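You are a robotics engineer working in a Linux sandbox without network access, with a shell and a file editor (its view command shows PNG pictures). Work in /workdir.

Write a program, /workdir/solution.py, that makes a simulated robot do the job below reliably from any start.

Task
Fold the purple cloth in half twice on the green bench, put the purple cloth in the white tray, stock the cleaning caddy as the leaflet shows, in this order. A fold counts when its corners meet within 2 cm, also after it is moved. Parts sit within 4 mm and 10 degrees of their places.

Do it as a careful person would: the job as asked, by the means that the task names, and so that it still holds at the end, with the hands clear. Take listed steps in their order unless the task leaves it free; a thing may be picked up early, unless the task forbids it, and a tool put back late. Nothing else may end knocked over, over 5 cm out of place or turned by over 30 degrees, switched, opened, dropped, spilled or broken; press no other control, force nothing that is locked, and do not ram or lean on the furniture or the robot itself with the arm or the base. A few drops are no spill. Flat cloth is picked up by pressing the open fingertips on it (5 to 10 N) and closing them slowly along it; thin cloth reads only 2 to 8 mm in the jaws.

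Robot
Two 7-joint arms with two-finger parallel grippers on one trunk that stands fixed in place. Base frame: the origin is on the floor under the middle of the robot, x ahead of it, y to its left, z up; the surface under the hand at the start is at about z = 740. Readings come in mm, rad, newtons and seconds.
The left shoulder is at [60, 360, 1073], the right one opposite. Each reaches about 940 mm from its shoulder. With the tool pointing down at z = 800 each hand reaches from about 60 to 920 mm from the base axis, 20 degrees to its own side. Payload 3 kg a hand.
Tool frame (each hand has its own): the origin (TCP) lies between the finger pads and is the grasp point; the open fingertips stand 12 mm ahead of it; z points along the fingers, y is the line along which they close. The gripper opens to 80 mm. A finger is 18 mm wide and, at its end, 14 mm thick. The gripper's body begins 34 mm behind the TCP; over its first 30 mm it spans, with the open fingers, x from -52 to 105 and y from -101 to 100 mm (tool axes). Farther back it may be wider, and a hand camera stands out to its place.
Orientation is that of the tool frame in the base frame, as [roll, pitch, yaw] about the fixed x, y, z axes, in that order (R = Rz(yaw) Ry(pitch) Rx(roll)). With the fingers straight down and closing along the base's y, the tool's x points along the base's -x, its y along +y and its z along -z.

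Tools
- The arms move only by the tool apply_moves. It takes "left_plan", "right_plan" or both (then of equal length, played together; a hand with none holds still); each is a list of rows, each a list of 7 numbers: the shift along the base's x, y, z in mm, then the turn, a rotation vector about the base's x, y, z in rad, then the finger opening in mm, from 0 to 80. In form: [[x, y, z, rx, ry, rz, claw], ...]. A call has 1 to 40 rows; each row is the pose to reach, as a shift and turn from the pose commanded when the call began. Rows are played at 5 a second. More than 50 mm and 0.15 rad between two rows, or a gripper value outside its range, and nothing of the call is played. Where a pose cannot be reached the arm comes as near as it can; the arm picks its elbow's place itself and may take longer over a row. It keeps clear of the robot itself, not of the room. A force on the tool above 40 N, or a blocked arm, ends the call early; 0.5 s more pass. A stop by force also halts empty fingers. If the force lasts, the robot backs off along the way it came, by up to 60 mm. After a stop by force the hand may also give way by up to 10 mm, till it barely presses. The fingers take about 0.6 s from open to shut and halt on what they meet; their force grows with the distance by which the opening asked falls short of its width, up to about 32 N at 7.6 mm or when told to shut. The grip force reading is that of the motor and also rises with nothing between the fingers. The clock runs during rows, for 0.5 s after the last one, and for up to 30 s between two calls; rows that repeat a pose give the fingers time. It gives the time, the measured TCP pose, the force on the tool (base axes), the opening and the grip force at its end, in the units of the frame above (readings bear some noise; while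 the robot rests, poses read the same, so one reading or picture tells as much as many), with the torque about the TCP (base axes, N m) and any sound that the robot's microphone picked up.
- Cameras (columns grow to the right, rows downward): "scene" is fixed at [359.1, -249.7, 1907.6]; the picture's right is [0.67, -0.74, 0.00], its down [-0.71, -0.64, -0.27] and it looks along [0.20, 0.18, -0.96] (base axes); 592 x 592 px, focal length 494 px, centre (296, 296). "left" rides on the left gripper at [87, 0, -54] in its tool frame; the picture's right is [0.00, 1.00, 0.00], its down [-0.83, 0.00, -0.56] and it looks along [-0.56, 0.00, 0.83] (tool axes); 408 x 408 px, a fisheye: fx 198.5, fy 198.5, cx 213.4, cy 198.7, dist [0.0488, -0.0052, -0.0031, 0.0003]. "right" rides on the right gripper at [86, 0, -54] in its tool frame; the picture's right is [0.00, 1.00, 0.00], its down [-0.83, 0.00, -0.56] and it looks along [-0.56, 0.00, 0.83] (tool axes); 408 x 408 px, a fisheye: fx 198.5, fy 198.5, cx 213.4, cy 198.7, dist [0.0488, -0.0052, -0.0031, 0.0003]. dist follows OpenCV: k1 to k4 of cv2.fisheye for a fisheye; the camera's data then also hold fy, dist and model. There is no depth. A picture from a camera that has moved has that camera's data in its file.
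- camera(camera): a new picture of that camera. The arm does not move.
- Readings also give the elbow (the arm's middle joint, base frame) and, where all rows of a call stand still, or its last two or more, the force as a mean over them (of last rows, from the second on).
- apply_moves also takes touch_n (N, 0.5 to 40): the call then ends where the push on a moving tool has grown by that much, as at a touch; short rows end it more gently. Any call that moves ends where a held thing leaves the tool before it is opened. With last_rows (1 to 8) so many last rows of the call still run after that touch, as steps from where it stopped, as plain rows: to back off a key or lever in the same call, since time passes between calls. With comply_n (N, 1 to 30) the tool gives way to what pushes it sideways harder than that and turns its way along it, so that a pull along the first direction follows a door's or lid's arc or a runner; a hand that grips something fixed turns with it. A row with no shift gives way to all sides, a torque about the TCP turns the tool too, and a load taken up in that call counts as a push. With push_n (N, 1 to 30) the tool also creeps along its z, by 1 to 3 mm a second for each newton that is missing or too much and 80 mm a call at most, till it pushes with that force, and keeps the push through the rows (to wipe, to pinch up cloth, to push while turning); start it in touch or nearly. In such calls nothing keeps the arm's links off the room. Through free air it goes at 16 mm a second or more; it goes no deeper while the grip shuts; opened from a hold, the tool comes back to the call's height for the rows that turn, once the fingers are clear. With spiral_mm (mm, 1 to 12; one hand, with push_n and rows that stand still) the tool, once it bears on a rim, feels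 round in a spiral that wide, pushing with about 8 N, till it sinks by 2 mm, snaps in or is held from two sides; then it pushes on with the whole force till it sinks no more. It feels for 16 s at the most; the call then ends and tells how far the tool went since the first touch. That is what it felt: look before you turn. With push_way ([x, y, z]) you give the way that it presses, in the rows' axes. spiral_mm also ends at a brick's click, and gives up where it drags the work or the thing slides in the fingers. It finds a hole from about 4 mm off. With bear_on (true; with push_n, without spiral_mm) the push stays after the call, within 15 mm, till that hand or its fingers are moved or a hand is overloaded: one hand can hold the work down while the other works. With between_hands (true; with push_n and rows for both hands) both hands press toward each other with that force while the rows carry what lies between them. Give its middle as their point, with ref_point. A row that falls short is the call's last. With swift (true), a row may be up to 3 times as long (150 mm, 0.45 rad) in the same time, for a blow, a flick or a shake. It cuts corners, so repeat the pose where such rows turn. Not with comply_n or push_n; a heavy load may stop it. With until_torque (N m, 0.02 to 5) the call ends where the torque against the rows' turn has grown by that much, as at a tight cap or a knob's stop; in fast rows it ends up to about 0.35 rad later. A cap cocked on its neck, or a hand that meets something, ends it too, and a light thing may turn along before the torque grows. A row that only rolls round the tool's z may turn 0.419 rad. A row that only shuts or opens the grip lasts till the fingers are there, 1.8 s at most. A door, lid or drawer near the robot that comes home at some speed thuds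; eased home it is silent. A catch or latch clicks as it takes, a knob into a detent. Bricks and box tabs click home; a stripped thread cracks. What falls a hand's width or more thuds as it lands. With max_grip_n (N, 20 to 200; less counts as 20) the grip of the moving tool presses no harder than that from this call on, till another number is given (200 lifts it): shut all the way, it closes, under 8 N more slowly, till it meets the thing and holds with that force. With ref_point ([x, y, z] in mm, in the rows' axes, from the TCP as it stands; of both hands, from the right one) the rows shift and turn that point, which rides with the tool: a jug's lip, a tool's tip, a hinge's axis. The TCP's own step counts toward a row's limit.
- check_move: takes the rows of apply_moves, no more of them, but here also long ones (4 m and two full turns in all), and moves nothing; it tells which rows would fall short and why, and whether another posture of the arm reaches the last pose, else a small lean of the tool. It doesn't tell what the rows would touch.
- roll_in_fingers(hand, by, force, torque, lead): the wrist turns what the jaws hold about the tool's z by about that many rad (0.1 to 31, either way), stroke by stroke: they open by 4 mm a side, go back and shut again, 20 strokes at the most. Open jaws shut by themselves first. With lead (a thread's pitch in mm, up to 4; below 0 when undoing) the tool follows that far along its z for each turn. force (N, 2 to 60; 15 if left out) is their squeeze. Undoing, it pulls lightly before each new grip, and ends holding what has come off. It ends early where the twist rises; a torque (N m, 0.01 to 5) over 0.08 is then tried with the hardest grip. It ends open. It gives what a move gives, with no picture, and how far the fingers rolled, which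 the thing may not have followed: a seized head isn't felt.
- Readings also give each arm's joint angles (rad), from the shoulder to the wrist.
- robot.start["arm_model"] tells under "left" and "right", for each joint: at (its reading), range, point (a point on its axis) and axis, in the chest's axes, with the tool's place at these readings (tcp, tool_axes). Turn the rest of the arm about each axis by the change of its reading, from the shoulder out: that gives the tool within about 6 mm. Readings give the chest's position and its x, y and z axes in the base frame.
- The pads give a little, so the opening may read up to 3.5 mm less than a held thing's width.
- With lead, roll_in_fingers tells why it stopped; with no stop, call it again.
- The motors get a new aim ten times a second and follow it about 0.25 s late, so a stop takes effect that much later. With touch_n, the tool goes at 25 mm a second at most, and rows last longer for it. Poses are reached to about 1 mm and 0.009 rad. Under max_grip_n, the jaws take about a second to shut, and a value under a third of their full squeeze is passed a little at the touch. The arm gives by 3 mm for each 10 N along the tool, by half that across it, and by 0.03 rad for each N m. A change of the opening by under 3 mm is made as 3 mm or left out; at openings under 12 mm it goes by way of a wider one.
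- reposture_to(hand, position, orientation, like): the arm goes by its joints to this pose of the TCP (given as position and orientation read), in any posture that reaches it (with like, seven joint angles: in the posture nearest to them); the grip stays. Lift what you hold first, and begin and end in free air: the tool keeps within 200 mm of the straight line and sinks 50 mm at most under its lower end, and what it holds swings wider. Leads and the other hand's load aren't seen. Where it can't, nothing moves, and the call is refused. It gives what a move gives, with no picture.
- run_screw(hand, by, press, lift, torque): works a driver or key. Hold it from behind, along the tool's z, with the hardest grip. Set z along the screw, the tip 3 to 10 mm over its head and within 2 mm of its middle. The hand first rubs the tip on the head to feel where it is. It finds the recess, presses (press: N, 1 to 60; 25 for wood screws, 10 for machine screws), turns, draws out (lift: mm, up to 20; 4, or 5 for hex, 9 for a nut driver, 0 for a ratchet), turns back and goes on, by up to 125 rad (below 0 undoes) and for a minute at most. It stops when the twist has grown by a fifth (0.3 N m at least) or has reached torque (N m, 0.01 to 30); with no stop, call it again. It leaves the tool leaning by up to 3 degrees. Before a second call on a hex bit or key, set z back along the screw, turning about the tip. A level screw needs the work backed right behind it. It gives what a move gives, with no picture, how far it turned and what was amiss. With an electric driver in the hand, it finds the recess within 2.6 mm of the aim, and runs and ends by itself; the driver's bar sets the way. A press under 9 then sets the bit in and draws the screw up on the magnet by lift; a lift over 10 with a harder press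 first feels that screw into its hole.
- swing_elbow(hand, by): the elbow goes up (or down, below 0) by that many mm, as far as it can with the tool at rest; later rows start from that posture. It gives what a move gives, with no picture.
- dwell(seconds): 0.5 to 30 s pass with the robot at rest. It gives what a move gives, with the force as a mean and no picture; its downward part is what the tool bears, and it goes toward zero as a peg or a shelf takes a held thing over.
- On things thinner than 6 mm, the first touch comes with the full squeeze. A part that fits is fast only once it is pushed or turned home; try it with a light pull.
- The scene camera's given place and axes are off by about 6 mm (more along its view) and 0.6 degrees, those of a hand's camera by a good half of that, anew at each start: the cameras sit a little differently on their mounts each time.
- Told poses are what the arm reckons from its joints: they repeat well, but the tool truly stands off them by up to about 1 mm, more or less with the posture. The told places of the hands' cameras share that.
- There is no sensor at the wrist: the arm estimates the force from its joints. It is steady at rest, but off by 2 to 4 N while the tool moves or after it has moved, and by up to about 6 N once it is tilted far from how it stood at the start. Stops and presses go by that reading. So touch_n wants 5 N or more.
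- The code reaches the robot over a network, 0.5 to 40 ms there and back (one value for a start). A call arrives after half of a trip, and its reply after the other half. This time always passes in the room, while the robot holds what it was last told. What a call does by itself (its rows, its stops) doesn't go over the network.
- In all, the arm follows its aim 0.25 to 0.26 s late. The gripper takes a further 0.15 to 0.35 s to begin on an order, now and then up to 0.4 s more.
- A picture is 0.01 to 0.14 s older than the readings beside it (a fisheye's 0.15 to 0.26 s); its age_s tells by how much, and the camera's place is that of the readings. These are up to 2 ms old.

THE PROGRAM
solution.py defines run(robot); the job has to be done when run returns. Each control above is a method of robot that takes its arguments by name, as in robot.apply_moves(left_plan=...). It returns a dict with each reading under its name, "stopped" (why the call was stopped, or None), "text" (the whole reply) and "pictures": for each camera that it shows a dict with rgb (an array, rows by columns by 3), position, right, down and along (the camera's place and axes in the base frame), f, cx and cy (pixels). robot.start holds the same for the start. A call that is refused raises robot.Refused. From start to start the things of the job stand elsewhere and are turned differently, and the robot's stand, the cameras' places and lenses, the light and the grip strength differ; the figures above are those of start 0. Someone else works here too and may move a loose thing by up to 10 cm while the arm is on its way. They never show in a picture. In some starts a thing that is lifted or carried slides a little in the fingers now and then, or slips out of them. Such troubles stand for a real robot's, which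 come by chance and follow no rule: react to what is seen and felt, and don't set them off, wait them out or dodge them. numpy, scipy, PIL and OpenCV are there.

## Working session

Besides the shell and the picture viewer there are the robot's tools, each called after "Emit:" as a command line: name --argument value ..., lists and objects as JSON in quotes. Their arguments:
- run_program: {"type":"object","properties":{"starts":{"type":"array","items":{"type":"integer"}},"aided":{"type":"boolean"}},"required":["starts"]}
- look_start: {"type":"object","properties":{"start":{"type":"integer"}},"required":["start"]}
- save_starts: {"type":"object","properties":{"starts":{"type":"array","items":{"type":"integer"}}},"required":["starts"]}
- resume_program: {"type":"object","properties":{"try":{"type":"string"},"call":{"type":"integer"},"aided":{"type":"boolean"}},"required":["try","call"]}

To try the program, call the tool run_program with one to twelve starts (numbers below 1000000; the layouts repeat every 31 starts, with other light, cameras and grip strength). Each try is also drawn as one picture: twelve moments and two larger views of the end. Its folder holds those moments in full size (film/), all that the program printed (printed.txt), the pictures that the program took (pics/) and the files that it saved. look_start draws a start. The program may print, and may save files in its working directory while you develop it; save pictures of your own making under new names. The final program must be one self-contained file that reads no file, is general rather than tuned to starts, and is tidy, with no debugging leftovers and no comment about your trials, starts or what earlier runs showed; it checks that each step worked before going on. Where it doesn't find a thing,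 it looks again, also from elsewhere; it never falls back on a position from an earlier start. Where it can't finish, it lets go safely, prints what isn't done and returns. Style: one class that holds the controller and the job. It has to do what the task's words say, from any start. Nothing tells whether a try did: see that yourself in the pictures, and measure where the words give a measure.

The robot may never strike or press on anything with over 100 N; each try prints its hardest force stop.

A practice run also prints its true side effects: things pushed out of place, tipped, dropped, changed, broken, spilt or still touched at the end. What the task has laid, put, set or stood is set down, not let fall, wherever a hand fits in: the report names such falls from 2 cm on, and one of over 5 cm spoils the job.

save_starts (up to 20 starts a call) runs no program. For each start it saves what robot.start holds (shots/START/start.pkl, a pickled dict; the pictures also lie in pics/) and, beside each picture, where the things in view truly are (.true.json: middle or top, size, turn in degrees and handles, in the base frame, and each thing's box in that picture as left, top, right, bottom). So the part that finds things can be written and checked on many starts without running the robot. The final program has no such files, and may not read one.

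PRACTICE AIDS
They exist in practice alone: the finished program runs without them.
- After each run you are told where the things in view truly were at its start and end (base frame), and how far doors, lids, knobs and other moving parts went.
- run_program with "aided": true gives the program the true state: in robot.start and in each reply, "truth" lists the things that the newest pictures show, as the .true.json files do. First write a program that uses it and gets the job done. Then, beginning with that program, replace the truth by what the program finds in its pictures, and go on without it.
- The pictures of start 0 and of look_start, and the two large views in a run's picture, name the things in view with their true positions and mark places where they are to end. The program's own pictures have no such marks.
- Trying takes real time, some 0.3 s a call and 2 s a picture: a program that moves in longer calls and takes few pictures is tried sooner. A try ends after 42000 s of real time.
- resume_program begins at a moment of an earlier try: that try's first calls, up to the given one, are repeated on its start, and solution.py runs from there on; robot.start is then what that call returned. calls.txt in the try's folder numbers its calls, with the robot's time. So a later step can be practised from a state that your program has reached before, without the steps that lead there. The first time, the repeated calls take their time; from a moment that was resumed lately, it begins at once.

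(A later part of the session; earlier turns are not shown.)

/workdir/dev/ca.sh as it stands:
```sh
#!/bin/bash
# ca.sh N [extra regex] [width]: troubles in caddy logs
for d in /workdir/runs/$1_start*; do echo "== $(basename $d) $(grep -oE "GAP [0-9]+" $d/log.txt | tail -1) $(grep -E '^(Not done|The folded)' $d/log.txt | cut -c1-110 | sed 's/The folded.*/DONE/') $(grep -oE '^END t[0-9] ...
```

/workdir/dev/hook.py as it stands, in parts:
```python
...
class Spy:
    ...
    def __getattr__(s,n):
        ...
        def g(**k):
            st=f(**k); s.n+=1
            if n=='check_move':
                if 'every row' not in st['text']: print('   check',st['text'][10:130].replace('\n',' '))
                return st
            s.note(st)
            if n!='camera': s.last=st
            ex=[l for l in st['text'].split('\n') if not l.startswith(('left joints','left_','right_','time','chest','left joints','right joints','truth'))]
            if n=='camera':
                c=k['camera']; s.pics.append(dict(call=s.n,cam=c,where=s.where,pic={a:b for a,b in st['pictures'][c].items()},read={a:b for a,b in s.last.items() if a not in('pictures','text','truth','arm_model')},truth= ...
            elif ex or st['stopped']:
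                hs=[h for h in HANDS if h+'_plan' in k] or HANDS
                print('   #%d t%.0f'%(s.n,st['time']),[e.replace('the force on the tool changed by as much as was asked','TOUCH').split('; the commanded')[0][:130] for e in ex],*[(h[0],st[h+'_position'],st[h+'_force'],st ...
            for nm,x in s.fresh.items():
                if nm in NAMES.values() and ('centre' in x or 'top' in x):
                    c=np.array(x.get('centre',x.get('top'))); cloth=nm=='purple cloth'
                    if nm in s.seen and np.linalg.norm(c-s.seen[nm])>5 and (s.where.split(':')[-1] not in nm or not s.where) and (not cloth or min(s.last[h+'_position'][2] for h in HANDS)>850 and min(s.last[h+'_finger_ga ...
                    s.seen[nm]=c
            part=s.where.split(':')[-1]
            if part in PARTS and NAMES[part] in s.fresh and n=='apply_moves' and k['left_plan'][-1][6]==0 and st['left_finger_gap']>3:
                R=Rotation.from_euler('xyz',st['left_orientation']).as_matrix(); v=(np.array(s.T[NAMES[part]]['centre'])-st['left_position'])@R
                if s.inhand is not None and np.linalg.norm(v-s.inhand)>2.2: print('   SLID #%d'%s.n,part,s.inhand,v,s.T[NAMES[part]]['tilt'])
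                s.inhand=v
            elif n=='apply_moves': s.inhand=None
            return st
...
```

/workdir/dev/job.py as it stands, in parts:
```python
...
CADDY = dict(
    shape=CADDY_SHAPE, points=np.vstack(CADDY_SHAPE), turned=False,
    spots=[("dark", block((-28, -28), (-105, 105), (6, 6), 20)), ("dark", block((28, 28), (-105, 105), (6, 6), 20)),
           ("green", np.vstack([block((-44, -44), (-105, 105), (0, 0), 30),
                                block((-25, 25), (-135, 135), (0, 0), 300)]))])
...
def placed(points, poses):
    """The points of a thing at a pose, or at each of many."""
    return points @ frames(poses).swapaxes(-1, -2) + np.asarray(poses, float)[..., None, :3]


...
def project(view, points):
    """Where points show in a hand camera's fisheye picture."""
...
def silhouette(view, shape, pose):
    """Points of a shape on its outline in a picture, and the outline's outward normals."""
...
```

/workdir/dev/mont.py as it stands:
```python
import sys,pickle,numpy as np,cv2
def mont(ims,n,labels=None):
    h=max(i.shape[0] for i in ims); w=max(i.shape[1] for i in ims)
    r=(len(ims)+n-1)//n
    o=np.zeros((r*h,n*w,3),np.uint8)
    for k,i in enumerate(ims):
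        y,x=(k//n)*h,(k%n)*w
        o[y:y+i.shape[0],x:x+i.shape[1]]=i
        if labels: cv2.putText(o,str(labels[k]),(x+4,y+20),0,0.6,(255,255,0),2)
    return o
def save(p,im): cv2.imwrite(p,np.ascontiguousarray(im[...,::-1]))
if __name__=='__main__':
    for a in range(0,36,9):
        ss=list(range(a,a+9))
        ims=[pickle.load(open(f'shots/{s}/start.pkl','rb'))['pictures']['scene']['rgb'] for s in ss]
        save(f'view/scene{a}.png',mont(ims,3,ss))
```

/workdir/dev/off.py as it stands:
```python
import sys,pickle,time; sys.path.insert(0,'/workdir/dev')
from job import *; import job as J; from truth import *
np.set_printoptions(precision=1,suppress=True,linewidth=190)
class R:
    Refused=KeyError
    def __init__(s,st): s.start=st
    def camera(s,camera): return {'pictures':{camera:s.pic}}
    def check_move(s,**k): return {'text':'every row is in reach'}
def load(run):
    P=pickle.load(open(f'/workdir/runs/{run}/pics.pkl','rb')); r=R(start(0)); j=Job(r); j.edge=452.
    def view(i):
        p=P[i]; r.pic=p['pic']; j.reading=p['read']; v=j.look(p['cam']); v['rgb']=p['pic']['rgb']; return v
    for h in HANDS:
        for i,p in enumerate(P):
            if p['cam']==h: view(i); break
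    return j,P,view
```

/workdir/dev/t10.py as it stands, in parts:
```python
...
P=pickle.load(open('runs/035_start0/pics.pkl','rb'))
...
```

Emit:
run_program --starts '[2,3,6,10,12,0,1,4,8,9]' --aided true

```text
start 2: the program ran to its end; ended at 505 s after 311 calls; force stops 0; side effects: none; picture: runs/055_start2/film.png
truly, at the start (base frame, mm): purple cloth middle [682.0, -87.0, 741.0], its own corners [[470.0, 51.0, 741.0], [541.0, -297.0, 741.0], [890.0, -221.0, 741.0], [821.0, 118.0, 741.0]], 100% lying open; green bench top [797.0, 283.0, 740.0], turned -90.0 degrees; tray top [660.0, -500.0, 744.0], turned -87.0 degrees; teal mister middle [761.0, 252.0, 794.0], turned -40.0 degrees; red dust blower middle [834.0, 154.0, 799.0], turned 138.0 degrees; yellow lens brush middle [678.0, 347.0, 792.0], turned -127.0 degrees; blue swab tube middle [734.0, 146.0, 781.0], turned 132.0 degrees; orange squeegee middle [645.0, 241.0, 771.0], turned -56.0 degrees; white mister cap middle [857.0, 247.0, 753.0], turned 111.0 degrees; cleaning caddy middle [547.0, 288.0, 757.0], turned -90.0 degrees; brass thumb nut middle [599.0, 538.0, 753.0], turned -90.0 degrees; white tray middle [660.0, -500.0, 755.0], turned -87.0 degrees; brass thumb nut middle [547.0, 578.0, 753.0], turned -90.0 degrees
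truly, at the end (base frame, mm): purple cloth middle [647.0, -505.0, 747.0], its own corners [[560.0, -423.0, 751.0], [556.0, -429.0, 745.0], [555.0, -428.0, 747.0], [555.0, -425.0, 748.0]], 26% lying open; green bench top [797.0, 283.0, 740.0], turned -90.0 degrees; tray top [660.0, -500.0, 744.0], turned -87.0 degrees; teal mister middle [556.0, 373.0, 802.0], turned -40.0 degrees; red dust blower middle [554.0, 320.0, 807.0], turned 118.0 degrees; yellow lens brush middle [554.0, 274.0, 800.0], turned -128.0 degrees; blue swab tube middle [554.0, 234.0, 789.0], turned 130.0 degrees; orange squeegee middle [554.0, 192.0, 779.0], turned -91.0 degrees; white mister cap middle [556.0, 373.0, 849.0], turned 110.0 degrees; cleaning caddy middle [554.0, 287.0, 757.0], turned -91.0 degrees; leaflet middle [999.0, 311.0, 873.0], turned -92.0 degrees; white tray middle [660.0, -500.0, 755.0], turned -87.0 degrees

start 3: the program ran to its end; ended at 501 s after 319 calls; force stops 0; side effects: none; picture: runs/055_start3/film.png
truly, at the start (base frame, mm): purple cloth middle [707.0, -37.0, 741.0], its own corners [[501.0, 110.0, 741.0], [558.0, -240.0, 741.0], [910.0, -180.0, 741.0], [855.0, 162.0, 741.0]], 100% lying open; green bench top [797.0, 333.0, 740.0], turned -90.0 degrees; tray top [715.0, -407.0, 744.0], turned -95.0 degrees; teal mister middle [766.0, 326.0, 794.0], turned 3.0 degrees; red dust blower middle [738.0, 485.0, 799.0], turned 119.0 degrees; yellow lens brush middle [784.0, 264.0, 792.0], turned -76.0 degrees; blue swab tube middle [721.0, 352.0, 781.0], turned 5.0 degrees; orange squeegee middle [656.0, 240.0, 771.0], turned -82.0 degrees; white mister cap middle [806.0, 519.0, 753.0], turned 105.0 degrees; cleaning caddy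 middle [547.0, 338.0, 757.0], turned -90.0 degrees; brass thumb nut middle [599.0, 588.0, 753.0], turned -90.0 degrees; white tray middle [715.0, -407.0, 755.0], turned -95.0 degrees; brass thumb nut middle [547.0, 628.0, 753.0], turned -90.0 degrees
truly, at the end (base frame, mm): purple cloth middle [701.0, -409.0, 747.0], its own corners [[624.0, -317.0, 750.0], [624.0, -319.0, 745.0], [620.0, -323.0, 746.0], [622.0, -318.0, 747.0]], 26% lying open; green bench top [797.0, 333.0, 740.0], turned -90.0 degrees; tray top [715.0, -407.0, 744.0], turned -95.0 degrees; teal mister middle [548.0, 424.0, 802.0], turned 7.0 degrees; red dust blower middle [547.0, 372.0, 807.0], turned 119.0 degrees; yellow lens brush middle [546.0, 326.0, 800.0], turned -70.0 degrees; blue swab tube middle [547.0, 285.0, 789.0], turned 6.0 degrees; orange squeegee middle [548.0, 243.0, 779.0], turned -90.0 degrees; white mister cap middle [548.0, 424.0, 849.0], turned 112.0 degrees; cleaning caddy middle [547.0, 338.0, 757.0], turned -90.0 degrees; leaflet middle [1003.0, 294.0, 873.0], turned -89.0 degrees; white tray middle [715.0, -407.0, 755.0], turned -95.0 degrees

start 6: the program ran to its end; ended at 492 s after 306 calls; force stops 0; side effects: none; picture: runs/055_start6/film.png
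truly, at the start (base frame, mm): purple cloth middle [683.0, -42.0, 741.0], its own corners [[471.0, 96.0, 741.0], [543.0, -252.0, 741.0], [892.0, -175.0, 741.0], [822.0, 163.0, 741.0]], 100% lying open; green bench top [797.0, 333.0, 740.0], turned -90.0 degrees; tray top [632.0, -418.0, 744.0], turned -98.0 degrees; teal mister middle [759.0, 406.0, 794.0], turned -27.0 degrees; red dust blower middle [770.0, 322.0, 799.0], turned -155.0 degrees; yellow lens brush middle [653.0, 414.0, 792.0], turned -124.0 degrees; blue swab tube middle [691.0, 282.0, 781.0], turned -85.0 degrees; orange squeegee middle [672.0, 233.0, 771.0], turned -64.0 degrees; white mister cap middle [741.0, 236.0, 753.0], turned -97.0 degrees; brass thumb nut middle [547.0, 708.0, 753.0], turned -90.0 degrees; brass thumb nut middle [547.0, 628.0, 753.0], turned -90.0 degrees; brass thumb nut middle [599.0, 668.0, 753.0], turned -90.0 degrees; brass thumb nut middle [599.0, 588.0, 753.0], turned -90.0 degrees; white tray middle [632.0, -418.0, 755.0], turned -98.0 degrees
truly, at the end (base frame, mm): purple cloth middle [624.0, -424.0, 747.0], its own corners [[557.0, -325.0, 750.0], [556.0, -325.0, 745.0], [553.0, -329.0, 746.0], [554.0, -325.0, 748.0]], 26% lying open; green bench top [797.0, 333.0, 740.0], turned -90.0 degrees; tray top [632.0, -418.0, 744.0], turned -98.0 degrees; teal mister middle [548.0, 424.0, 802.0], turned -27.0 degrees; red dust blower middle [548.0, 372.0, 807.0], turned -156.0 degrees; yellow lens brush middle [547.0, 326.0, 800.0], turned -154.0 degrees; blue swab tube middle [547.0, 285.0, 789.0], turned -85.0 degrees; orange squeegee middle [548.0, 245.0, 779.0], turned 90.0 degrees; white mister cap middle [548.0, 424.0, 849.0], turned -150.0 degrees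; cleaning caddy middle [547.0, 338.0, 757.0], turned -90.0 degrees; leaflet middle [995.0, 351.0, 873.0], turned -92.0 degrees; white tray middle [632.0, -418.0, 755.0], turned -98.0 degrees

start 10: the program ran to its end; ended at 498 s after 315 calls; force stops 0; side effects: none; picture: runs/055_start10/film.png
truly, at the start (base frame, mm): purple cloth middle [698.0, -6.0, 741.0], its own corners [[489.0, 136.0, 741.0], [554.0, -213.0, 741.0], [904.0, -143.0, 741.0], [840.0, 197.0, 741.0]], 100% lying open; green bench top [797.0, 383.0, 740.0], turned -90.0 degrees; tray top [658.0, -367.0, 744.0], turned -98.0 degrees; teal mister middle [797.0, 536.0, 794.0], turned 6.0 degrees; red dust blower middle [714.0, 533.0, 799.0], turned -101.0 degrees; yellow lens brush middle [751.0, 298.0, 792.0], turned -113.0 degrees; blue swab tube middle [803.0, 418.0, 781.0], turned 90.0 degrees; orange squeegee middle [626.0, 308.0, 771.0], turned -103.0 degrees; white mister cap middle [715.0, 399.0, 753.0], turned -13.0 degrees; white tray middle [658.0, -367.0, 755.0], turned -98.0 degrees; brass thumb nut middle [547.0, 678.0, 753.0], turned -90.0 degrees; brass thumb nut middle [547.0, 758.0, 753.0], turned -90.0 degrees; brass thumb nut middle [599.0, 718.0, 753.0], turned -90.0 degrees; brass thumb nut middle [599.0, 638.0, 753.0], turned -90.0 degrees
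truly, at the end (base frame, mm): purple cloth middle [641.0, -367.0, 747.0], its own corners [[570.0, -274.0, 750.0], [569.0, -268.0, 745.0], [568.0, -270.0, 746.0], [568.0, -273.0, 748.0]], 26% lying open; green bench top [797.0, 383.0, 740.0], turned -90.0 degrees; tray top [658.0, -367.0, 744.0], turned -98.0 degrees; teal mister middle [548.0, 473.0, 802.0], turned 6.0 degrees; red dust blower middle [548.0, 420.0, 807.0], turned -102.0 degrees; yellow lens brush middle [547.0, 374.0, 800.0], turned -113.0 degrees; blue swab tube middle [547.0, 334.0, 789.0], turned 90.0 degrees; orange squeegee middle [546.0, 292.0, 779.0], turned -90.0 degrees; white mister cap middle [548.0, 473.0, 849.0], turned -15.0 degrees; cleaning caddy middle [547.0, 387.0, 757.0], turned -90.0 degrees; leaflet middle [1005.0, 388.0, 873.0], turned -84.0 degrees; white tray middle [658.0, -367.0, 755.0], turned -98.0 degrees

start 12: the program ran to its end; ended at 501 s after 314 calls; force stops 0; side effects: none; picture: runs/055_start12/film.png
truly, at the start (base frame, mm): purple cloth middle [692.0, 29.0, 741.0], its own corners [[483.0, 171.0, 741.0], [548.0, -178.0, 741.0], [898.0, -108.0, 741.0], [834.0, 232.0, 741.0]], 100% lying open; green bench top [797.0, 383.0, 740.0], turned -90.0 degrees; tray top [665.0, -377.0, 744.0], turned -91.0 degrees; teal mister middle [660.0, 520.0, 794.0], turned -148.0 degrees; red dust blower middle [771.0, 395.0, 799.0], turned 85.0 degrees; yellow lens brush middle [693.0, 313.0, 792.0], turned -95.0 degrees; blue swab tube middle [828.0, 284.0, 781.0], turned 176.0 degrees; orange squeegee middle [666.0, 261.0, 771.0], turned -92.0 degrees; white mister cap middle [817.0, 474.0, 753.0], turned 41.0 degrees; cleaning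 caddy middle [547.0, 388.0, 757.0], turned -90.0 degrees; white tray middle [665.0, -377.0, 755.0], turned -91.0 degrees; brass thumb nut middle [599.0, 638.0, 753.0], turned -90.0 degrees; brass thumb nut middle [547.0, 678.0, 753.0], turned -90.0 degrees
truly, at the end (base frame, mm): purple cloth middle [652.0, -379.0, 747.0], its own corners [[566.0, -296.0, 750.0], [565.0, -300.0, 745.0], [563.0, -298.0, 747.0], [564.0, -295.0, 747.0]], 26% lying open; green bench top [797.0, 383.0, 740.0], turned -90.0 degrees; tray top [665.0, -377.0, 744.0], turned -91.0 degrees; teal mister middle [548.0, 473.0, 802.0], turned -149.0 degrees; red dust blower middle [548.0, 421.0, 807.0], turned 84.0 degrees; yellow lens brush middle [547.0, 375.0, 800.0], turned -95.0 degrees; blue swab tube middle [547.0, 334.0, 789.0], turned -140.0 degrees; orange squeegee middle [548.0, 292.0, 779.0], turned -90.0 degrees; white mister cap middle [548.0, 473.0, 849.0], turned 41.0 degrees; cleaning caddy middle [547.0, 387.0, 757.0], turned -90.0 degrees; leaflet middle [988.0, 431.0, 873.0], turned -97.0 degrees; white tray middle [665.0, -377.0, 755.0], turned -91.0 degrees

start 0: the program ran to its end; ended at 499 s after 332 calls; force stops 1, the hardest at 40 N; side effects: none; picture: runs/055_start0/film.png
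truly, at the start (base frame, mm): purple cloth middle [683.0, -84.0, 741.0], its own corners [[472.0, 55.0, 741.0], [542.0, -293.0, 741.0], [891.0, -219.0, 741.0], [823.0, 120.0, 741.0]], 100% lying open; green bench top [797.0, 283.0, 740.0], turned -90.0 degrees; tray top [625.0, -454.0, 744.0], turned -109.0 degrees; teal mister middle [757.0, 320.0, 794.0], turned -142.0 degrees; red dust blower middle [660.0, 394.0, 799.0], turned 12.0 degrees; yellow lens brush middle [721.0, 376.0, 792.0], turned -72.0 degrees; blue swab tube middle [675.0, 146.0, 781.0], turned 41.0 degrees; orange squeegee middle [726.0, 232.0, 771.0], turned -53.0 degrees; white mister cap middle [857.0, 288.0, 753.0], turned 81.0 degrees; cleaning caddy middle [547.0, 288.0, 757.0], turned -90.0 degrees; brass thumb nut middle [599.0, 538.0, 753.0], turned -90.0 degrees; brass thumb nut middle [547.0, 578.0, 753.0], turned -90.0 degrees
truly, at the end (base frame, mm): purple cloth middle [615.0, -451.0, 747.0], its own corners [[560.0, -345.0, 750.0], [559.0, -346.0, 745.0], [555.0, -348.0, 746.0], [557.0, -346.0, 748.0]], 26% lying open; green bench top [797.0, 283.0, 740.0], turned -90.0 degrees; tray top [625.0, -454.0, 744.0], turned -109.0 degrees; teal mister middle [549.0, 374.0, 802.0], turned -141.0 degrees; red dust blower middle [549.0, 321.0, 807.0], turned 15.0 degrees; yellow lens brush middle [548.0, 276.0, 800.0], turned -72.0 degrees; blue swab tube middle [548.0, 236.0, 789.0], turned 39.0 degrees; orange squeegee middle [547.0, 193.0, 779.0], turned 90.0 degrees; white mister cap middle [549.0, 374.0, 849.0], turned 82.0 degrees; cleaning caddy middle [548.0, 288.0, 757.0], turned -90.0 degrees; leaflet middle [994.0, 174.0, 873.0], turned -90.0 degrees; white tray middle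 [625.0, -454.0, 755.0], turned -109.0 degrees

start 1: the program ran to its end; ended at 498 s after 315 calls; force stops 0; side effects: none; picture: runs/055_start1/film.png
truly, at the start (base frame, mm): purple cloth middle [678.0, -14.0, 741.0], its own corners [[467.0, 126.0, 741.0], [536.0, -223.0, 741.0], [886.0, -149.0, 741.0], [818.0, 190.0, 741.0]], 100% lying open; green bench top [797.0, 383.0, 740.0], turned -90.0 degrees; tray top [763.0, -391.0, 744.0], turned -97.0 degrees; teal mister middle [804.0, 503.0, 794.0], turned -7.0 degrees; red dust blower middle [670.0, 521.0, 799.0], turned -136.0 degrees; yellow lens brush middle [725.0, 378.0, 792.0], turned -126.0 degrees; blue swab tube middle [754.0, 447.0, 781.0], turned 32.0 degrees; orange squeegee middle [731.0, 326.0, 771.0], turned -104.0 degrees; white mister cap middle [639.0, 278.0, 753.0], turned -65.0 degrees; brass thumb nut middle [547.0, 678.0, 753.0], turned -90.0 degrees; brass thumb nut middle [547.0, 758.0, 753.0], turned -90.0 degrees; white tray middle [763.0, -391.0, 755.0], turned -97.0 degrees; brass thumb nut middle [599.0, 718.0, 753.0], turned -90.0 degrees; brass thumb nut middle [599.0, 638.0, 753.0], turned -90.0 degrees
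truly, at the end (base frame, mm): purple cloth middle [747.0, -395.0, 748.0], its own corners [[677.0, -300.0, 751.0], [677.0, -297.0, 745.0], [670.0, -302.0, 747.0], [678.0, -298.0, 748.0]], 26% lying open; green bench top [797.0, 383.0, 740.0], turned -90.0 degrees; tray top [763.0, -391.0, 744.0], turned -97.0 degrees; teal mister middle [547.0, 472.0, 802.0], turned -8.0 degrees; red dust blower middle [546.0, 420.0, 807.0], turned -134.0 degrees; yellow lens brush middle [546.0, 374.0, 800.0], turned -141.0 degrees; blue swab tube middle [547.0, 334.0, 789.0], turned 32.0 degrees; orange squeegee middle [547.0, 292.0, 779.0], turned -90.0 degrees; white mister cap middle [547.0, 472.0, 849.0], turned -66.0 degrees; cleaning caddy middle [547.0, 387.0, 757.0], turned -90.0 degrees; leaflet middle [1013.0, 229.0, 873.0], turned -91.0 degrees; white tray middle [763.0, -391.0, 755.0], turned -97.0 degrees

start 4: the program ran to its end; ended at 553 s after 350 calls; force stops 1, the hardest at 42 N; side effects: none; picture: runs/055_start4/film.png
truly, at the start (base frame, mm): purple cloth middle [685.0, -86.0, 741.0], its own corners [[471.0, 49.0, 741.0], [548.0, -298.0, 741.0], [896.0, -217.0, 741.0], [821.0, 121.0, 741.0]], 100% lying open; green bench top [797.0, 283.0, 740.0], turned -90.0 degrees; tray top [680.0, -451.0, 744.0], turned -90.0 degrees; teal mister middle [725.0, 293.0, 794.0], turned -137.0 degrees; red dust blower middle [815.0, 266.0, 799.0], turned -179.0 degrees; yellow lens brush middle [746.0, 212.0, 792.0], turned -114.0 degrees; blue swab tube middle [631.0, 402.0, 781.0], turned 84.0 degrees; orange squeegee middle [660.0, 194.0, 771.0], turned -49.0 degrees; white mister cap middle [877.0, 298.0, 753.0], turned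 148.0 degrees; red frame middle [637.0, 833.0, 756.0], turned 180.0 degrees; brass thumb nut middle [547.0, 658.0, 753.0], turned -90.0 degrees; purple glue tube middle [772.0, 763.0, 829.0], turned 0.0 degrees; brass thumb nut middle [599.0, 618.0, 753.0], turned -90.0 degrees; new display middle [572.0, 1068.0, 753.0], turned 180.0 degrees; brass thumb nut middle [547.0, 578.0, 753.0], turned -90.0 degrees; glue stand middle [772.0, 763.0, 771.0], turned -90.0 degrees
truly, at the end (base frame, mm): purple cloth middle [668.0, -453.0, 747.0], its own corners [[583.0, -370.0, 751.0], [580.0, -370.0, 745.0], [579.0, -373.0, 747.0], [579.0, -372.0, 748.0]], 26% lying open; green bench top [797.0, 283.0, 740.0], turned -90.0 degrees; tray top [680.0, -451.0, 744.0], turned -90.0 degrees; teal mister middle [548.0, 372.0, 802.0], turned -137.0 degrees; red dust blower middle [547.0, 320.0, 807.0], turned -180.0 degrees; yellow lens brush middle [547.0, 274.0, 800.0], turned -115.0 degrees; blue swab tube middle [546.0, 233.0, 789.0], turned 93.0 degrees; orange squeegee middle [546.0, 192.0, 779.0], turned 89.0 degrees; white mister cap middle [548.0, 372.0, 849.0], turned 147.0 degrees; cleaning caddy middle [547.0, 286.0, 757.0], turned -90.0 degrees; leaflet middle [1020.0, 299.0, 873.0], turned -92.0 degrees; white tray middle [680.0, -451.0, 755.0], turned -90.0 degrees

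start 8: the program ran to its end; ended at 614 s after 390 calls; force stops 0; side effects: none; picture: runs/055_start8/film.png
truly, at the start (base frame, mm): purple cloth middle [665.0, 55.0, 741.0], its own corners [[453.0, 193.0, 741.0], [525.0, -155.0, 741.0], [874.0, -78.0, 741.0], [804.0, 260.0, 741.0]], 100% lying open; green bench top [797.0, 383.0, 740.0], turned -90.0 degrees; tray top [666.0, -384.0, 744.0], turned -97.0 degrees; teal mister middle [770.0, 331.0, 794.0], turned -72.0 degrees; red dust blower middle [807.0, 445.0, 799.0], turned -115.0 degrees; yellow lens brush middle [637.0, 424.0, 792.0], turned -113.0 degrees; blue swab tube middle [842.0, 280.0, 781.0], turned -65.0 degrees; orange squeegee middle [698.0, 270.0, 771.0], turned -83.0 degrees; white mister cap middle [712.0, 414.0, 753.0], turned 107.0 degrees; cleaning caddy middle [547.0, 388.0, 757.0], turned -90.0 degrees; brass thumb nut middle [599.0, 638.0, 753.0], turned -90.0 degrees; brass thumb nut middle [547.0, 678.0, 753.0], turned -90.0 degrees; white tray middle [666.0, -384.0, 755.0], turned -97.0 degrees; brass thumb nut middle [599.0, 718.0, 753.0], turned -90.0 degrees; clamp rest middle [652.0, 698.0, 746.0], turned -90.0 degrees; clear press plate middle [707.0, 698.0, 770.0], turned -90.0 degrees
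truly, at the end (base frame, mm): purple cloth middle [648.0, -386.0, 748.0], its own corners [[576.0, -293.0, 749.0], [577.0, -290.0, 745.0], [571.0, -294.0, 747.0], [577.0, -289.0, 747.0]], 26% lying open; green bench top [797.0, 383.0, 740.0], turned -90.0 degrees; tray top [666.0, -384.0, 744.0], turned -97.0 degrees; teal mister middle [548.0, 474.0, 802.0], turned -72.0 degrees; red dust blower middle [547.0, 421.0, 807.0], turned -115.0 degrees; yellow lens brush middle [548.0, 376.0, 800.0], turned -128.0 degrees; blue swab tube middle [547.0, 336.0, 789.0], turned -50.0 degrees; orange squeegee middle [548.0, 295.0, 779.0], turned -90.0 degrees; white mister cap middle [548.0, 474.0, 849.0], turned 107.0 degrees; brass thumb nut middle [599.0, 718.0, 753.0], turned -90.0 degrees; brass thumb nut middle [599.0, 638.0, 753.0], turned -90.0 degrees; brass thumb nut middle [547.0, 678.0, 753.0], turned -90.0 degrees; brass thumb nut middle [547.0, 758.0, 753.0], turned -90.0 degrees; clamp rest middle [652.0, 698.0, 746.0], turned -90.0 degrees; clear press plate middle [707.0, 698.0, 770.0], turned -90.0 degrees; purple glue tube middle [772.0, 863.0, 829.0], turned 0.0 degrees

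start 9: the program ran to its end; ended at 520 s after 317 calls; force stops 0; side effects: none; picture: runs/055_start9/film.png
truly, at the start (base frame, mm): purple cloth middle [688.0, 10.0, 741.0], its own corners [[489.0, 166.0, 741.0], [530.0, -186.0, 741.0], [884.0, -141.0, 741.0], [845.0, 202.0, 741.0]], 100% lying open; green bench top [797.0, 383.0, 740.0], turned -90.0 degrees; tray top [680.0, -341.0, 744.0], turned -99.0 degrees; teal mister middle [665.0, 468.0, 794.0], turned -164.0 degrees; red dust blower middle [785.0, 436.0, 799.0], turned -85.0 degrees; yellow lens brush middle [667.0, 301.0, 792.0], turned -79.0 degrees; blue swab tube middle [796.0, 362.0, 781.0], turned -37.0 degrees; orange squeegee middle [729.0, 346.0, 771.0], turned -63.0 degrees; white mister cap middle [710.0, 281.0, 753.0], turned -109.0 degrees; brass thumb nut middle [547.0, 678.0, 753.0], turned -90.0 degrees; brass thumb nut middle [547.0, 758.0, 753.0], turned -90.0 degrees; white tray middle [680.0, -341.0, 755.0], turned -99.0 degrees; brass thumb nut middle [599.0, 718.0, 753.0], turned -90.0 degrees; brass thumb nut middle [599.0, 638.0, 753.0], turned -90.0 degrees; clamp rest middle [652.0, 698.0, 746.0], turned -90.0 degrees
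truly, at the end (base frame, mm): purple cloth middle [670.0, -339.0, 749.0], its own corners [[601.0, -244.0, 750.0], [598.0, -244.0, 745.0], [597.0, -246.0, 747.0], [596.0, -245.0, 748.0]], 25% lying open; green bench top [797.0, 383.0, 740.0], turned -90.0 degrees; tray top [680.0, -341.0, 744.0], turned -99.0 degrees; teal mister middle [552.0, 471.0, 802.0], turned -163.0 degrees; red dust blower middle [553.0, 418.0, 807.0], turned -84.0 degrees; yellow lens brush middle [553.0, 372.0, 800.0], turned -78.0 degrees; blue swab tube middle [554.0, 332.0, 789.0], turned -28.0 degrees; orange squeegee middle [554.0, 290.0, 779.0], turned 90.0 degrees; white mister cap middle [552.0, 471.0, 849.0], turned -109.0 degrees; cleaning caddy middle [552.0, 384.0, 757.0], turned -89.0 degrees; leaflet middle [1016.0, 353.0, 873.0], turned -86.0 degrees; white tray middle [680.0, -341.0, 755.0], turned -99.0 degrees
```

```bash
cd /workdir && bash dev/ca.sh 055 'force on|feel|spiral' 200 12
```

```text
== 055_start0 GAP 7 DONE END t499 real 962 surveys 8
 #136 t248 ['stops so far: 1, the hardest at 40 N', 'the force on the tool passed its limit at 40 N (the readings are from after the stop)'] ('l', [548.5, 373.3, 822.7], [0.0, -1.7, 0.9], 49.1)
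 #137 t250 ['stops so far: 1, the hardest at 40 N'] ('l', [548.3, 373.5, 901.7], [0.0, -0.5, -0.9], 49.1)
 #138 t251 ['stops so far: 1, the hardest at 40 N'] ('l', [548.2, 373.5, 901.8], [-0.1, -0.9, -0.7], 80.0)
 #139 t252 ['stops so far: 1, the hardest at 40 N'] ('l', [562.9, 232.1, 927.2], [1.4, -1.8, 0.8], 80.0)
 #141 t254 ['stops so far: 1, the hardest at 40 N'] ('l', [562.9, 342.7, 927.0], [-0.6, -3.0, 0.1], 80.0)
 #143 t256 ['stops so far: 1, the hardest at 40 N'] ('l', [680.0, 427.9, 986.5], [0.5, -1.2, -1.4], 80.0)
 #145 t258 ['stops so far: 1, the hardest at 40 N'] ('l', [770.0, 286.9, 987.5], [0.2, -1.5, -1.7], 80.0)
 #147 t260 ['stops so far: 1, the hardest at 40 N'] ('l', [679.6, 147.9, 987.3], [-0.5, 0.3, -1.0], 80.0)
 #149 t266 ['stops so far: 1, the hardest at 40 N'] ('l', [799.6, 183.1, 902.1], [-0.5, -1.6, -1.0], 80.0)
 #151 t268 ['stops so far: 1, the hardest at 40 N'] ('l', [817.1, 288.9, 901.7], [-0.3, -1.0, -1.6], 80.0)
 #153 t269 ['stops so far: 1, the hardest at 40 N'] ('l', [818.3, 397.3, 902.2], [-1.8, -0.7, -0.7], 80.0)
 #156 t273 ['stops so far: 1, the hardest at 40 N'] ('l', [857.4, 288.5, 806.6], [-1.4, -2.2, -1.2], 80.0)
== 055_start1 GAP 9 DONE END t498 real 932 surveys 7
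== 055_start10 GAP 8 DONE END t498 real 973 surveys 7
== 055_start12 GAP 6 DONE END t501 real 983 surveys 7
== 055_start2 GAP 9 DONE END t505 real 963 surveys 7
 MOVED #264 insert:swab tube teal mister [549. 373. 802.] -> [556. 373. 802.] 0
 MOVED #264 insert:swab tube red dust blower [548. 321. 807.] -> [554. 321. 807.] 0
 MOVED #264 insert:swab tube yellow lens brush [548. 275. 800.] -> [554. 275. 800.] 0
 MOVED #264 insert:swab tube white mister cap [549. 373. 849.] -> [556. 373. 849.] 0
 MOVED #264 insert:swab tube cleaning caddy [548. 287. 757.] -> [554. 287. 757.] 0
== 055_start3 GAP 8 DONE END t500 real 957 surveys 7
 SLID #178 cap [-1.5 -0.4 4.4] [-0.5 -0.4 -5.1] 0
== 055_start4 GAP 7 DONE END t553 real 1032 surveys 9
 #138 t258 ['stops so far: 1, the hardest at 42 N', 'the force on the tool passed its limit at 42 N (the readings are from after the stop)'] ('l', [547.8, 372.9, 822.8], [-1.4, -0.6, 0.4], 45.1)
#339 t542 survey | WRONG squeegee [91.3 0. 0. ] err [ 1.1 -3.7 -8. ] true ([546, 192, 779], 89.0, 0)
Looking again, as there is no way to grip the squeegee.
== 055_start6 GAP 7 DONE END t492 real 957 surveys 7
 SLID #288 squeegee [-1.3 0.7 15.4] [-2.7 -0.6 22.1] 0
== 055_start8 GAP 8 Not done: stocking the caddy, as the mister can't be found. END t614 real 1052 surveys 11
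#287 t456 survey | WRONG mister [90.2 0. 0. ] err [-1.5 7.9 0.5] true ([548, 474, 802], -72.0, 0) | MISSING cap ([548, 474, 849], 107.0, 0) | blower [90.2 0. 0. ] err [-0.3 7.8 -0.5] true ([547, 421, 
#354 t554 survey | MISSING mister ([548, 474, 802], -72.0, 0) | MISSING cap ([548, 474, 849], 107.0, 0) | MISSING blower ([547, 421, 807], -115.0, 0) | MISSING brush ([548, 376, 800], -128.0, 0) | MIS
#390 t614 survey | MISSING mister ([548, 474, 802], -72.0, 0) | MISSING cap ([548, 474, 849], 107.0, 0) | WRONG blower [90. 0. 0.] err [ 0. 18.4 -0.5] true ([547, 421, 807], -115.0, 0) | MISSING brush
== 055_start9 GAP 6 DONE END t520 real 1002 surveys 7
 MOVED #303 insert:squeegee yellow lens brush [548. 375. 800.] -> [553. 373. 800.] 0
 MOVED #303 insert:squeegee blue swab tube [547. 336. 789.] -> [553. 333. 789.] 0
 MOVED #303 insert:squeegee cleaning caddy [547. 388. 757.] -> [552. 385. 757.] 0
```

```bash
cd /workdir && grep -n -A45 "plan_transfer mister" runs/055_start2/log.txt | cut -c1-230 | head -70
```

```text
45:#118 t219 plan_transfer mister take [761.7 250.6 805.  127.5   0.    0. ] put [547.5 372.5 813.  127.5   0.    0. ] carry z [860, 860, 860, 860, 860] | true ([761, 252, 794], -40.0, 0)
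46-#127 t238 take mister [ 0.3  0.  -0.4] | true ([761, 252, 795], -40.0, 0) jaws 33.0 80.0
47-#131 t242 held_foot mister [ 0.2  0.1 40.6] | true ([549, 374, 843], -40.0, 0)
48-   #133 t248 ['stopped in row 17 (left hand): TOUCH'] ('l', [547.7, 372.1, 824.6], [-0.2, -1.1, 2.9], 33.0)
49-#134 t250 insert mister None | true ([549, 374, 803], -40.0, 0)
50-#135 t251 transfer mister None | true ([548, 373, 803], -40.0, 0)
51-#147 t263 survey  caddy err [ 0.  -1.2 -0.1] back 908/903.0 clutter 2244 stocked 1
52-#153 t272 inspect cap None | true ([857, 247, 753], 111.0, 0)
53-#154 t272 plan_transfer cap take [859.9 241.9 745.9  52.5   0.  -22. ] put [550.8 370.4 841.9  52.5   0.  -22. ] carry z [860, 860, 860, 881, 881] | true ([857, 247, 753], 111.0, 0)
54-#162 t285 take cap [-0.2 -0.  -0.1] | true ([857, 247, 753], 110.0, 0) jaws 25.0 80.0
55-#167 t292 held_foot cap [ 0.6 -0.8 40.7] | true ([549, 372, 890], 110.0, 0)
56-   #170 t298 ['stopped in row 17 (left hand): TOUCH'] ('l', [546.7, 373.7, 854.3], [-2.2, -3.6, 2.0], 25.0)
57-   #171 t300 ['heard: snap'] ('l', [547.3, 373.8, 853.2], [-8.2, -3.1, 28.2], 25.0)
58-#171 t300 insert cap None | true ([549, 374, 849], 110.0, 0)
59-#172 t302 transfer cap None | true ([549, 374, 849], 110.0, 0)
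60-#184 t314 survey  caddy err [-0.1 -1.3 -0.4] back 908/903.0 clutter 2244 stocked 2
61-#185 t314 plan_transfer blower take [837.9 148.4 825.3  37.5   0.  -12. ] put [549.1 317.6 833.3  22.5   0.  -12. ] carry z [880, 880, 880, 880, 880] | true ([834, 154, 799], 138.0, 0)
62-#195 t332 take blower [-0.4  0.  -0. ] | true ([833, 154, 799], 138.0, 1) jaws 6.4 80.0
63-#200 t339 held_foot blower [ 0.6  0.6 40.4] | true ([549, 322, 847], 119.0, 0)
64-   #202 t344 ['stopped in row 17 (left hand): TOUCH'] ('l', [547.9, 319.5, 845.1], [-1.2, -2.4, 1.5], 6.4)
65-#203 t346 insert blower None | true ([548, 321, 807], 118.0, 1)
66-#204 t347 transfer blower None | true ([548, 321, 807], 118.0, 0)
67-#216 t359 survey  caddy err [-0.6 -1.4 -0.4] back 908/903.0 clutter 2208 stocked 3
68-#217 t359 plan_transfer brush take [679.  348.1 800.3  -7.5   0.   12. ] put [547.7 276.6 808.3  -7.5   0.   12. ] carry z [880, 880, 880, 880, 880] | true ([678, 347, 792], -127.0, 0)
69-#227 t377 take brush [ 0.1 -0.  -0.5] | true ([678, 347, 793], -128.0, 0) jaws 14.4 80.0
70-#231 t382 held_foot brush [-0.7  0.2 40.3] | true ([548, 275, 841], -128.0, 0)
71-#235 t390 insert brush None | true ([548, 275, 801], -128.0, 1)
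72-#236 t391 transfer brush None | true ([547, 275, 800], -128.0, 0)
73-#248 t405 survey  caddy err [-0.5 -1.9 -0.5] back 908/903.0 clutter 2226 stocked 4
74-#249 t405 plan_transfer swab tube take [735.6 145.6 794.3 157.5   0.  -12. ] put [548.  236.1 802.3 157.5   0.  -12. ] carry z [840, 840, 840, 842, 842] | true ([734, 146, 781], 132.0, 0)
75-#258 t421 take swab tube [-0.   0.  -0.1] | true ([734, 146, 781], 132.0, 0) jaws 23.6 80.0
76-#261 t425 held_foot swab tube [-0.1  0.2 40. ] | true ([548, 235, 829], 132.0, 0)
77-   #263 t428 ['stopped in row 9 (left hand): TOUCH'] ('l', [547.7, 233.6, 836.8], [-0.4, -0.8, 1.9], 23.6)
78-   #264 t447 ['the left tool went since the first touch: [6.1, -0.4, -0.3]'] ('l', [554.3, 233.3, 813.3], [-2.0, 5.9, 6.7], 23.4)
79-   MOVED #264 insert:swab tube teal mister [549. 373. 802.] -> [556. 373. 802.] 0
80-   MOVED #264 insert:swab tube red dust blower [548. 321. 807.] -> [554. 321. 807.] 0
81-   MOVED #264 insert:swab tube yellow lens brush [548. 275. 800.] -> [554. 275. 800.] 0
82-   MOVED #264 insert:swab tube white mister cap [549. 373. 849.] -> [556. 373. 849.] 0
83-   MOVED #264 insert:swab tube cleaning caddy [548. 287. 757.] -> [554. 287. 757.] 0
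84-#265 t449 insert swab tube None | true ([554, 234, 789], 130.0, 1)
85-#266 t450 transfer swab tube None | true ([554, 234, 789], 130.0, 0)
86-#278 t463 survey  caddy err [ 0.3 -0.8  0.4] back 908/903.0 clutter 2223 stocked 5
87-#279 t463 plan_transfer squeegee take [643.4 242.7 774.3  33.4   0.   12. ] put [553.3 194.3 782.3  -0.6   0.   12. ] carry z [820, 820, 820, 822, 822] | true ([645, 241, 771], -56.0, 0)
88-#289 t476 take squeegee [-0.4  0.   0.3] | true ([644, 242, 771], -56.0, 0) jaws 51.6 80.0
89-#294 t482 held_foot squeegee [ 0.3  0.5 39.4] | true ([554, 192, 818], -91.0, 1)
90-   #297 t488 ['stopped in row 17 (left hand): TOUCH'] ('l', [552.9, 192.0, 794.9], [-0.8, -1.5, 2.0], 51.6)
```

```bash
cd /workdir && sed -i "s/'left joints','right joints','truth'))\]/'left joints','right joints','truth','stops so far'))]/" dev/hook.py && for s in 0 4; do grep -A12 "plan_transfer mister" runs/055_start$s/log.txt | grep -v "'stops so far[^,]*, the hardest at 4. N'\]" | cut -c1-250; done; sed -n 130,138p runs/055_start0/calls.txt | cut -c1-250; echo; grep -E "survey|Looking" runs/055_start8/log.txt | cut -c1-330;  grep -E "survey|Looking" runs/055_start4/log.txt | cut -c1-230
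```

```text
#118 t214 plan_transfer mister take [756.8 320.1 805.   82.5   0.    0. ] put [548.1 373.8 813.   82.5   0.    0. ] carry z [860, 860, 860, 860, 860] | true ([757, 320, 794], -142.0, 0)
#127 t234 take mister [ 0.3 -0.   0.2] | true ([757, 321, 795], -142.0, 0) jaws 33.1 80.0
#131 t238 held_foot mister [-0.1 -0.2 39.6] | true ([548, 374, 842], -142.0, 0)
   #134 t245 ['stopped in row 18 (left hand): TOUCH'] ('l', [548.5, 373.2, 825.2], [1.0, -2.0, -0.1], 33.1)
#135 t247 insert mister None | true ([548, 374, 803], -141.0, 0)
   #136 t248 ['stops so far: 1, the hardest at 40 N', 'stopped in row 3 (left hand): the force on the tool passed its limit at 40 N (the readings are from after the stop)'] ('l', [548.5, 373.3, 822.7], [0.0, -1.7, 0.9], 49.1)
#136 t248 transfer mister None | true ([548, 374, 803], -141.0, 0)
#118 t222 plan_transfer mister take [724.6 292.8 805.  -45.    0.    0. ] put [547.6 373.4 813.  -45.    0.    0. ] carry z [860, 860, 860, 860, 860] | true ([725, 293, 794], -137.0, 0)
#128 t244 take mister [ 0.5 -0.  -1.1] | true ([725, 293, 795], -137.0, 0) jaws 32.3 80.1
#133 t249 held_foot mister [ 0.5  0.7 41.4] | true ([548, 373, 844], -137.0, 0)
#137 t257 insert mister None | true ([548, 373, 803], -137.0, 0)
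   #138 t258 ['stops so far: 1, the hardest at 42 N', 'stopped in row 3 (left hand): the force on the tool passed its limit at 42 N (the readings are from after the stop)'] ('l', [547.8, 372.9, 822.8], [-1.4, -0.6, 0.4], 45.1)
#138 t258 transfer mister None | true ([548, 373, 803], -137.0, 0)
130 238.4 s apply_moves
131 238.4 s camera
132 239.3 s apply_moves
133 240.2 s apply_moves
134 244.7 s apply_moves
135 246.6 s apply_moves
136 248.4 s apply_moves
137 249.7 s apply_moves
138 250.8 s apply_moves

#121 t222 survey  caddy err [-0.1  0.7  0.2] back 924/921.0 clutter 2325 stocked 0
#154 t268 survey  caddy err [-0.   0.8  0.1] back 924/921.0 clutter 2322 stocked 1
#189 t317 survey  caddy err [-0.2 -0.3  0.1] back 924/921.0 clutter 2337 stocked 2
#220 t361 survey  caddy err [-0.2  0.8  0.2] back 924/921.0 clutter 2343 stocked 3
#249 t402 survey  caddy err [-0.3  0.6  0.1] back 924/921.0 clutter 2322 stocked 4
#287 t456 survey  caddy err [-0.2  7.6  0.2] back 924/921.0 clutter 2178 stocked 4 | WRONG mister [90.2  0.   0. ] err [-1.5  7.9  0.5] true ([548, 474, 802], -72.0, 0) | MISSING cap ([548, 474, 849], 107.0, 0) | blower [90.2  0.   0. ] err [-0.3  7.8 -0.5] true ([547, 421, 807], -115.0, 0) | brush [90.2  0.   0. ] err [-1.2  7.
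#298 t469 survey  caddy err [-0.2  0.5  0.2] back 924/921.0 clutter 2352 stocked 5
#315 t490 survey  caddy err [-0.2  0.9  0.1] back 924/921.0 clutter 2328 stocked 5
#354 t554 survey  caddy err [-0.2 23.7  0.1] back 924/921.0 clutter 2175 stocked 0 | MISSING mister ([548, 474, 802], -72.0, 0) | MISSING cap ([548, 474, 849], 107.0, 0) | MISSING blower ([547, 421, 807], -115.0, 0) | MISSING brush ([548, 376, 800], -128.0, 0) | MISSING swab tube ([547, 336, 789], -50.0, 0) | MISSING squeegee ([
#365 t575 survey  caddy err [0.1 1.6 0.3] back 924/921.0 clutter 2349 stocked 6
#390 t614 survey  caddy err [ 0.  18.2 -0. ] back 924/921.0 clutter 2076 stocked 1 | MISSING mister ([548, 474, 802], -72.0, 0) | MISSING cap ([548, 474, 849], 107.0, 0) | WRONG blower [90.  0.  0.] err [ 0.  18.4 -0.5] true ([547, 421, 807], -115.0, 0) | MISSING brush ([548, 376, 800], -128.0, 0) | MISSING swab tube ([547, 336,
#117 t222 survey  caddy err [ 0.5 -0.9 -0. ] back 925/924.0 clutter 2193 stocked 0
#150 t272 survey  caddy err [-0.  -0.5 -0.3] back 925/924.0 clutter 2208 stocked 1
#181 t319 survey  caddy err [ 0.  -1.3 -0.3] back 925/924.0 clutter 2205 stocked 1
#215 t366 survey  caddy err [-0.2 -1.1 -0.2] back 925/924.0 clutter 2205 stocked 2
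#246 t409 survey  caddy err [ 0.4 -0.8 -0.1] back 925/924.0 clutter 2193 stocked 3
#276 t453 survey  caddy err [ 0.  -1.3 -0.2] back 925/924.0 clutter 2211 stocked 4
#307 t499 survey  caddy err [-0.2 -0.9 -0.5] back 925/924.0 clutter 2202 stocked 5
#339 t542 survey  caddy err [-0.5 -3.5 -0.4] back 925/924.0 clutter 2115 stocked 5 | WRONG squeegee [91.3  0.   0. ] err [ 1.1 -3.7 -8. ] true ([546, 192, 779], 89.0, 0)
Looking again, as there is no way to grip the squeegee.
#350 t553 survey  caddy err [-0.5 -0.8 -0.5] back 925/924.0 clutter 2196 stocked 6
```

```bash
cd /workdir && grep -hE "TOUCH" -A1 runs/055_start*/log.txt | grep -vE "^--|stops so far[^,]*, the hardest at 4. N'\]" | sed -E "s/'stops so far[^']*', //" | cut -c1-150 | grep -E "TOUCH|went since" | awk '{print}' | grep -v "row 1[5-8] " | head -40
```

```text
   #263 t428 ['stopped in row 9 (left hand): TOUCH'] ('l', [547.7, 233.6, 836.8], [-0.4, -0.8, 1.9], 23.6)
   #264 t447 ['the left tool went since the first touch: [6.1, -0.4, -0.3]'] ('l', [554.3, 233.3, 813.3], [-2.0, 5.9, 6.7], 23.4)
   #168 t305 ['stopped in row 10 (left hand): TOUCH'] ('l', [588.8, 57.0, 837.0], [-0.4, 2.0, 0.3], 6.6)
   #291 t472 ['stopped in row 6 (left hand): TOUCH'] ('l', [547.6, 244.0, 824.1], [-0.9, -2.0, 0.6], 51.3)
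   #292 t476 ['the left tool went since the first touch: [0.1, -0.5, -21.1]', 'stopped in row 7 (left hand): it sank and bears again, or is held from 
   #301 t477 ['stopped in row 11 (left hand): TOUCH'] ('l', [546.6, 475.2, 874.2], [-0.3, 0.7, 1.2], 0.0)
   #368 t582 ['stopped in row 11 (left hand): TOUCH'] ('l', [547.6, 476.4, 874.2], [-1.5, 1.8, 3.2], 0.0)
   #302 t484 ['stopped in row 10 (left hand): TOUCH'] ('l', [547.3, 290.8, 814.4], [-0.4, 0.5, 0.0], 51.1)
   #303 t503 ['the left tool went since the first touch: [5.9, -1.1, 0.0]'] ('l', [554.5, 288.9, 793.9], [0.6, 4.6, 6.7], 51.1)
```

```bash
cd /workdir/dev && cat > t20.py <<'E'
from off import *
from mont import *
run=sys.argv[1]; j,P,view=load(run); j.aim['left']=Rotation.from_rotvec(np.radians(eval(open(f'/workdir/runs/{run}/log.txt').read().split('true_aim')[1].split('\n')[0]))).as_matrix()
ims=[];names=[]
for c in map(int,sys.argv[2:]):
    idx=[i for i,p in enumerate(P) if p['call']<=c][-5:-3]
    for i in idx:
        v=view(i); t=P[i]['truth']['cleaning caddy']; pose=np.array([*t['centre'][:2],740,t['yaw']+90,0,0])
        im=np.clip(v['image']*1.3,0,255).astype(np.uint8).copy()
        im=cv2.resize(im,None,fx=2,fy=2,interpolation=cv2.INTER_CUBIC)
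        pts,_=silhouette(v,CADDY['shape'],pose)
        for u in project(v,placed(pts,pose))[::2]: cv2.circle(im,tuple((u*2+0.5).round().astype(int)),1,(255,0,255),-1)
        ims.append(im[150:550,100:750][::-1,::-1].copy()); names.append(f'{c}:{i}')
save('/workdir/view/a.png',mont(ims,2,names))
E
python t20.py 055_start8 287 354; grep -A14 "plan_transfer cap" ../runs/055_start3/log.txt | cut -c1-200
```

```text
#159 t281 plan_transfer cap take [806.1 518.8 745.  157.5   0.    0. ] put [547.9 424.1 841.  157.5   0.    0. ] carry z [860, 860, 860, 881, 881] | true ([806, 519, 753], 105.0, 0)
#169 t296 take cap [ 0.  -0.   0.3] | true ([806, 519, 753], 105.0, 0) jaws 25.4 80.0
#174 t302 held_foot cap [ 0.2  0.7 39.4] | true ([548, 425, 889], 105.0, 0)
   #177 t309 ['stopped in row 17 (left hand): TOUCH'] ('l', [548.0, 422.8, 854.4], [-0.8, -1.2, 1.8], 25.4)
   #178 t310 ['heard: snap'] ('l', [548.5, 423.7, 843.9], [-4.4, 2.2, 19.2], 25.0)
   SLID #178 cap [-1.5 -0.4  4.4] [-0.5 -0.4 -5.1] 0
#178 t310 insert cap None | true ([549, 424, 849], 112.0, 0)
#179 t312 transfer cap None | true ([548, 424, 849], 112.0, 0)
#191 t324 survey  caddy err [ 0.2  0.3 -0.2] back 908/907.0 clutter 2160 stocked 2
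#192 t324 plan_transfer blower take [738.7 484.7 825.  135.    0.    0. ] put [547.3 371.5 833.  135.    0.    0. ] carry z [880, 880, 880, 880, 880] | true ([738, 485, 799], 119.0, 0)
#202 t341 take blower [ 0.4 -0.  -0.2] | true ([738, 485, 799], 119.0, 0) jaws 6.6 80.0
#207 t347 held_foot blower [-0.  -1.4 40.9] | true ([547, 370, 848], 119.0, 1)
#210 t354 insert blower None | true ([547, 373, 807], 119.0, 0)
#211 t356 transfer blower None | true ([547, 373, 807], 119.0, 0)
#223 t368 survey  caddy err [ 0.4  0.3 -0.3] back 908/907.0 clutter 2154 stocked 3
```

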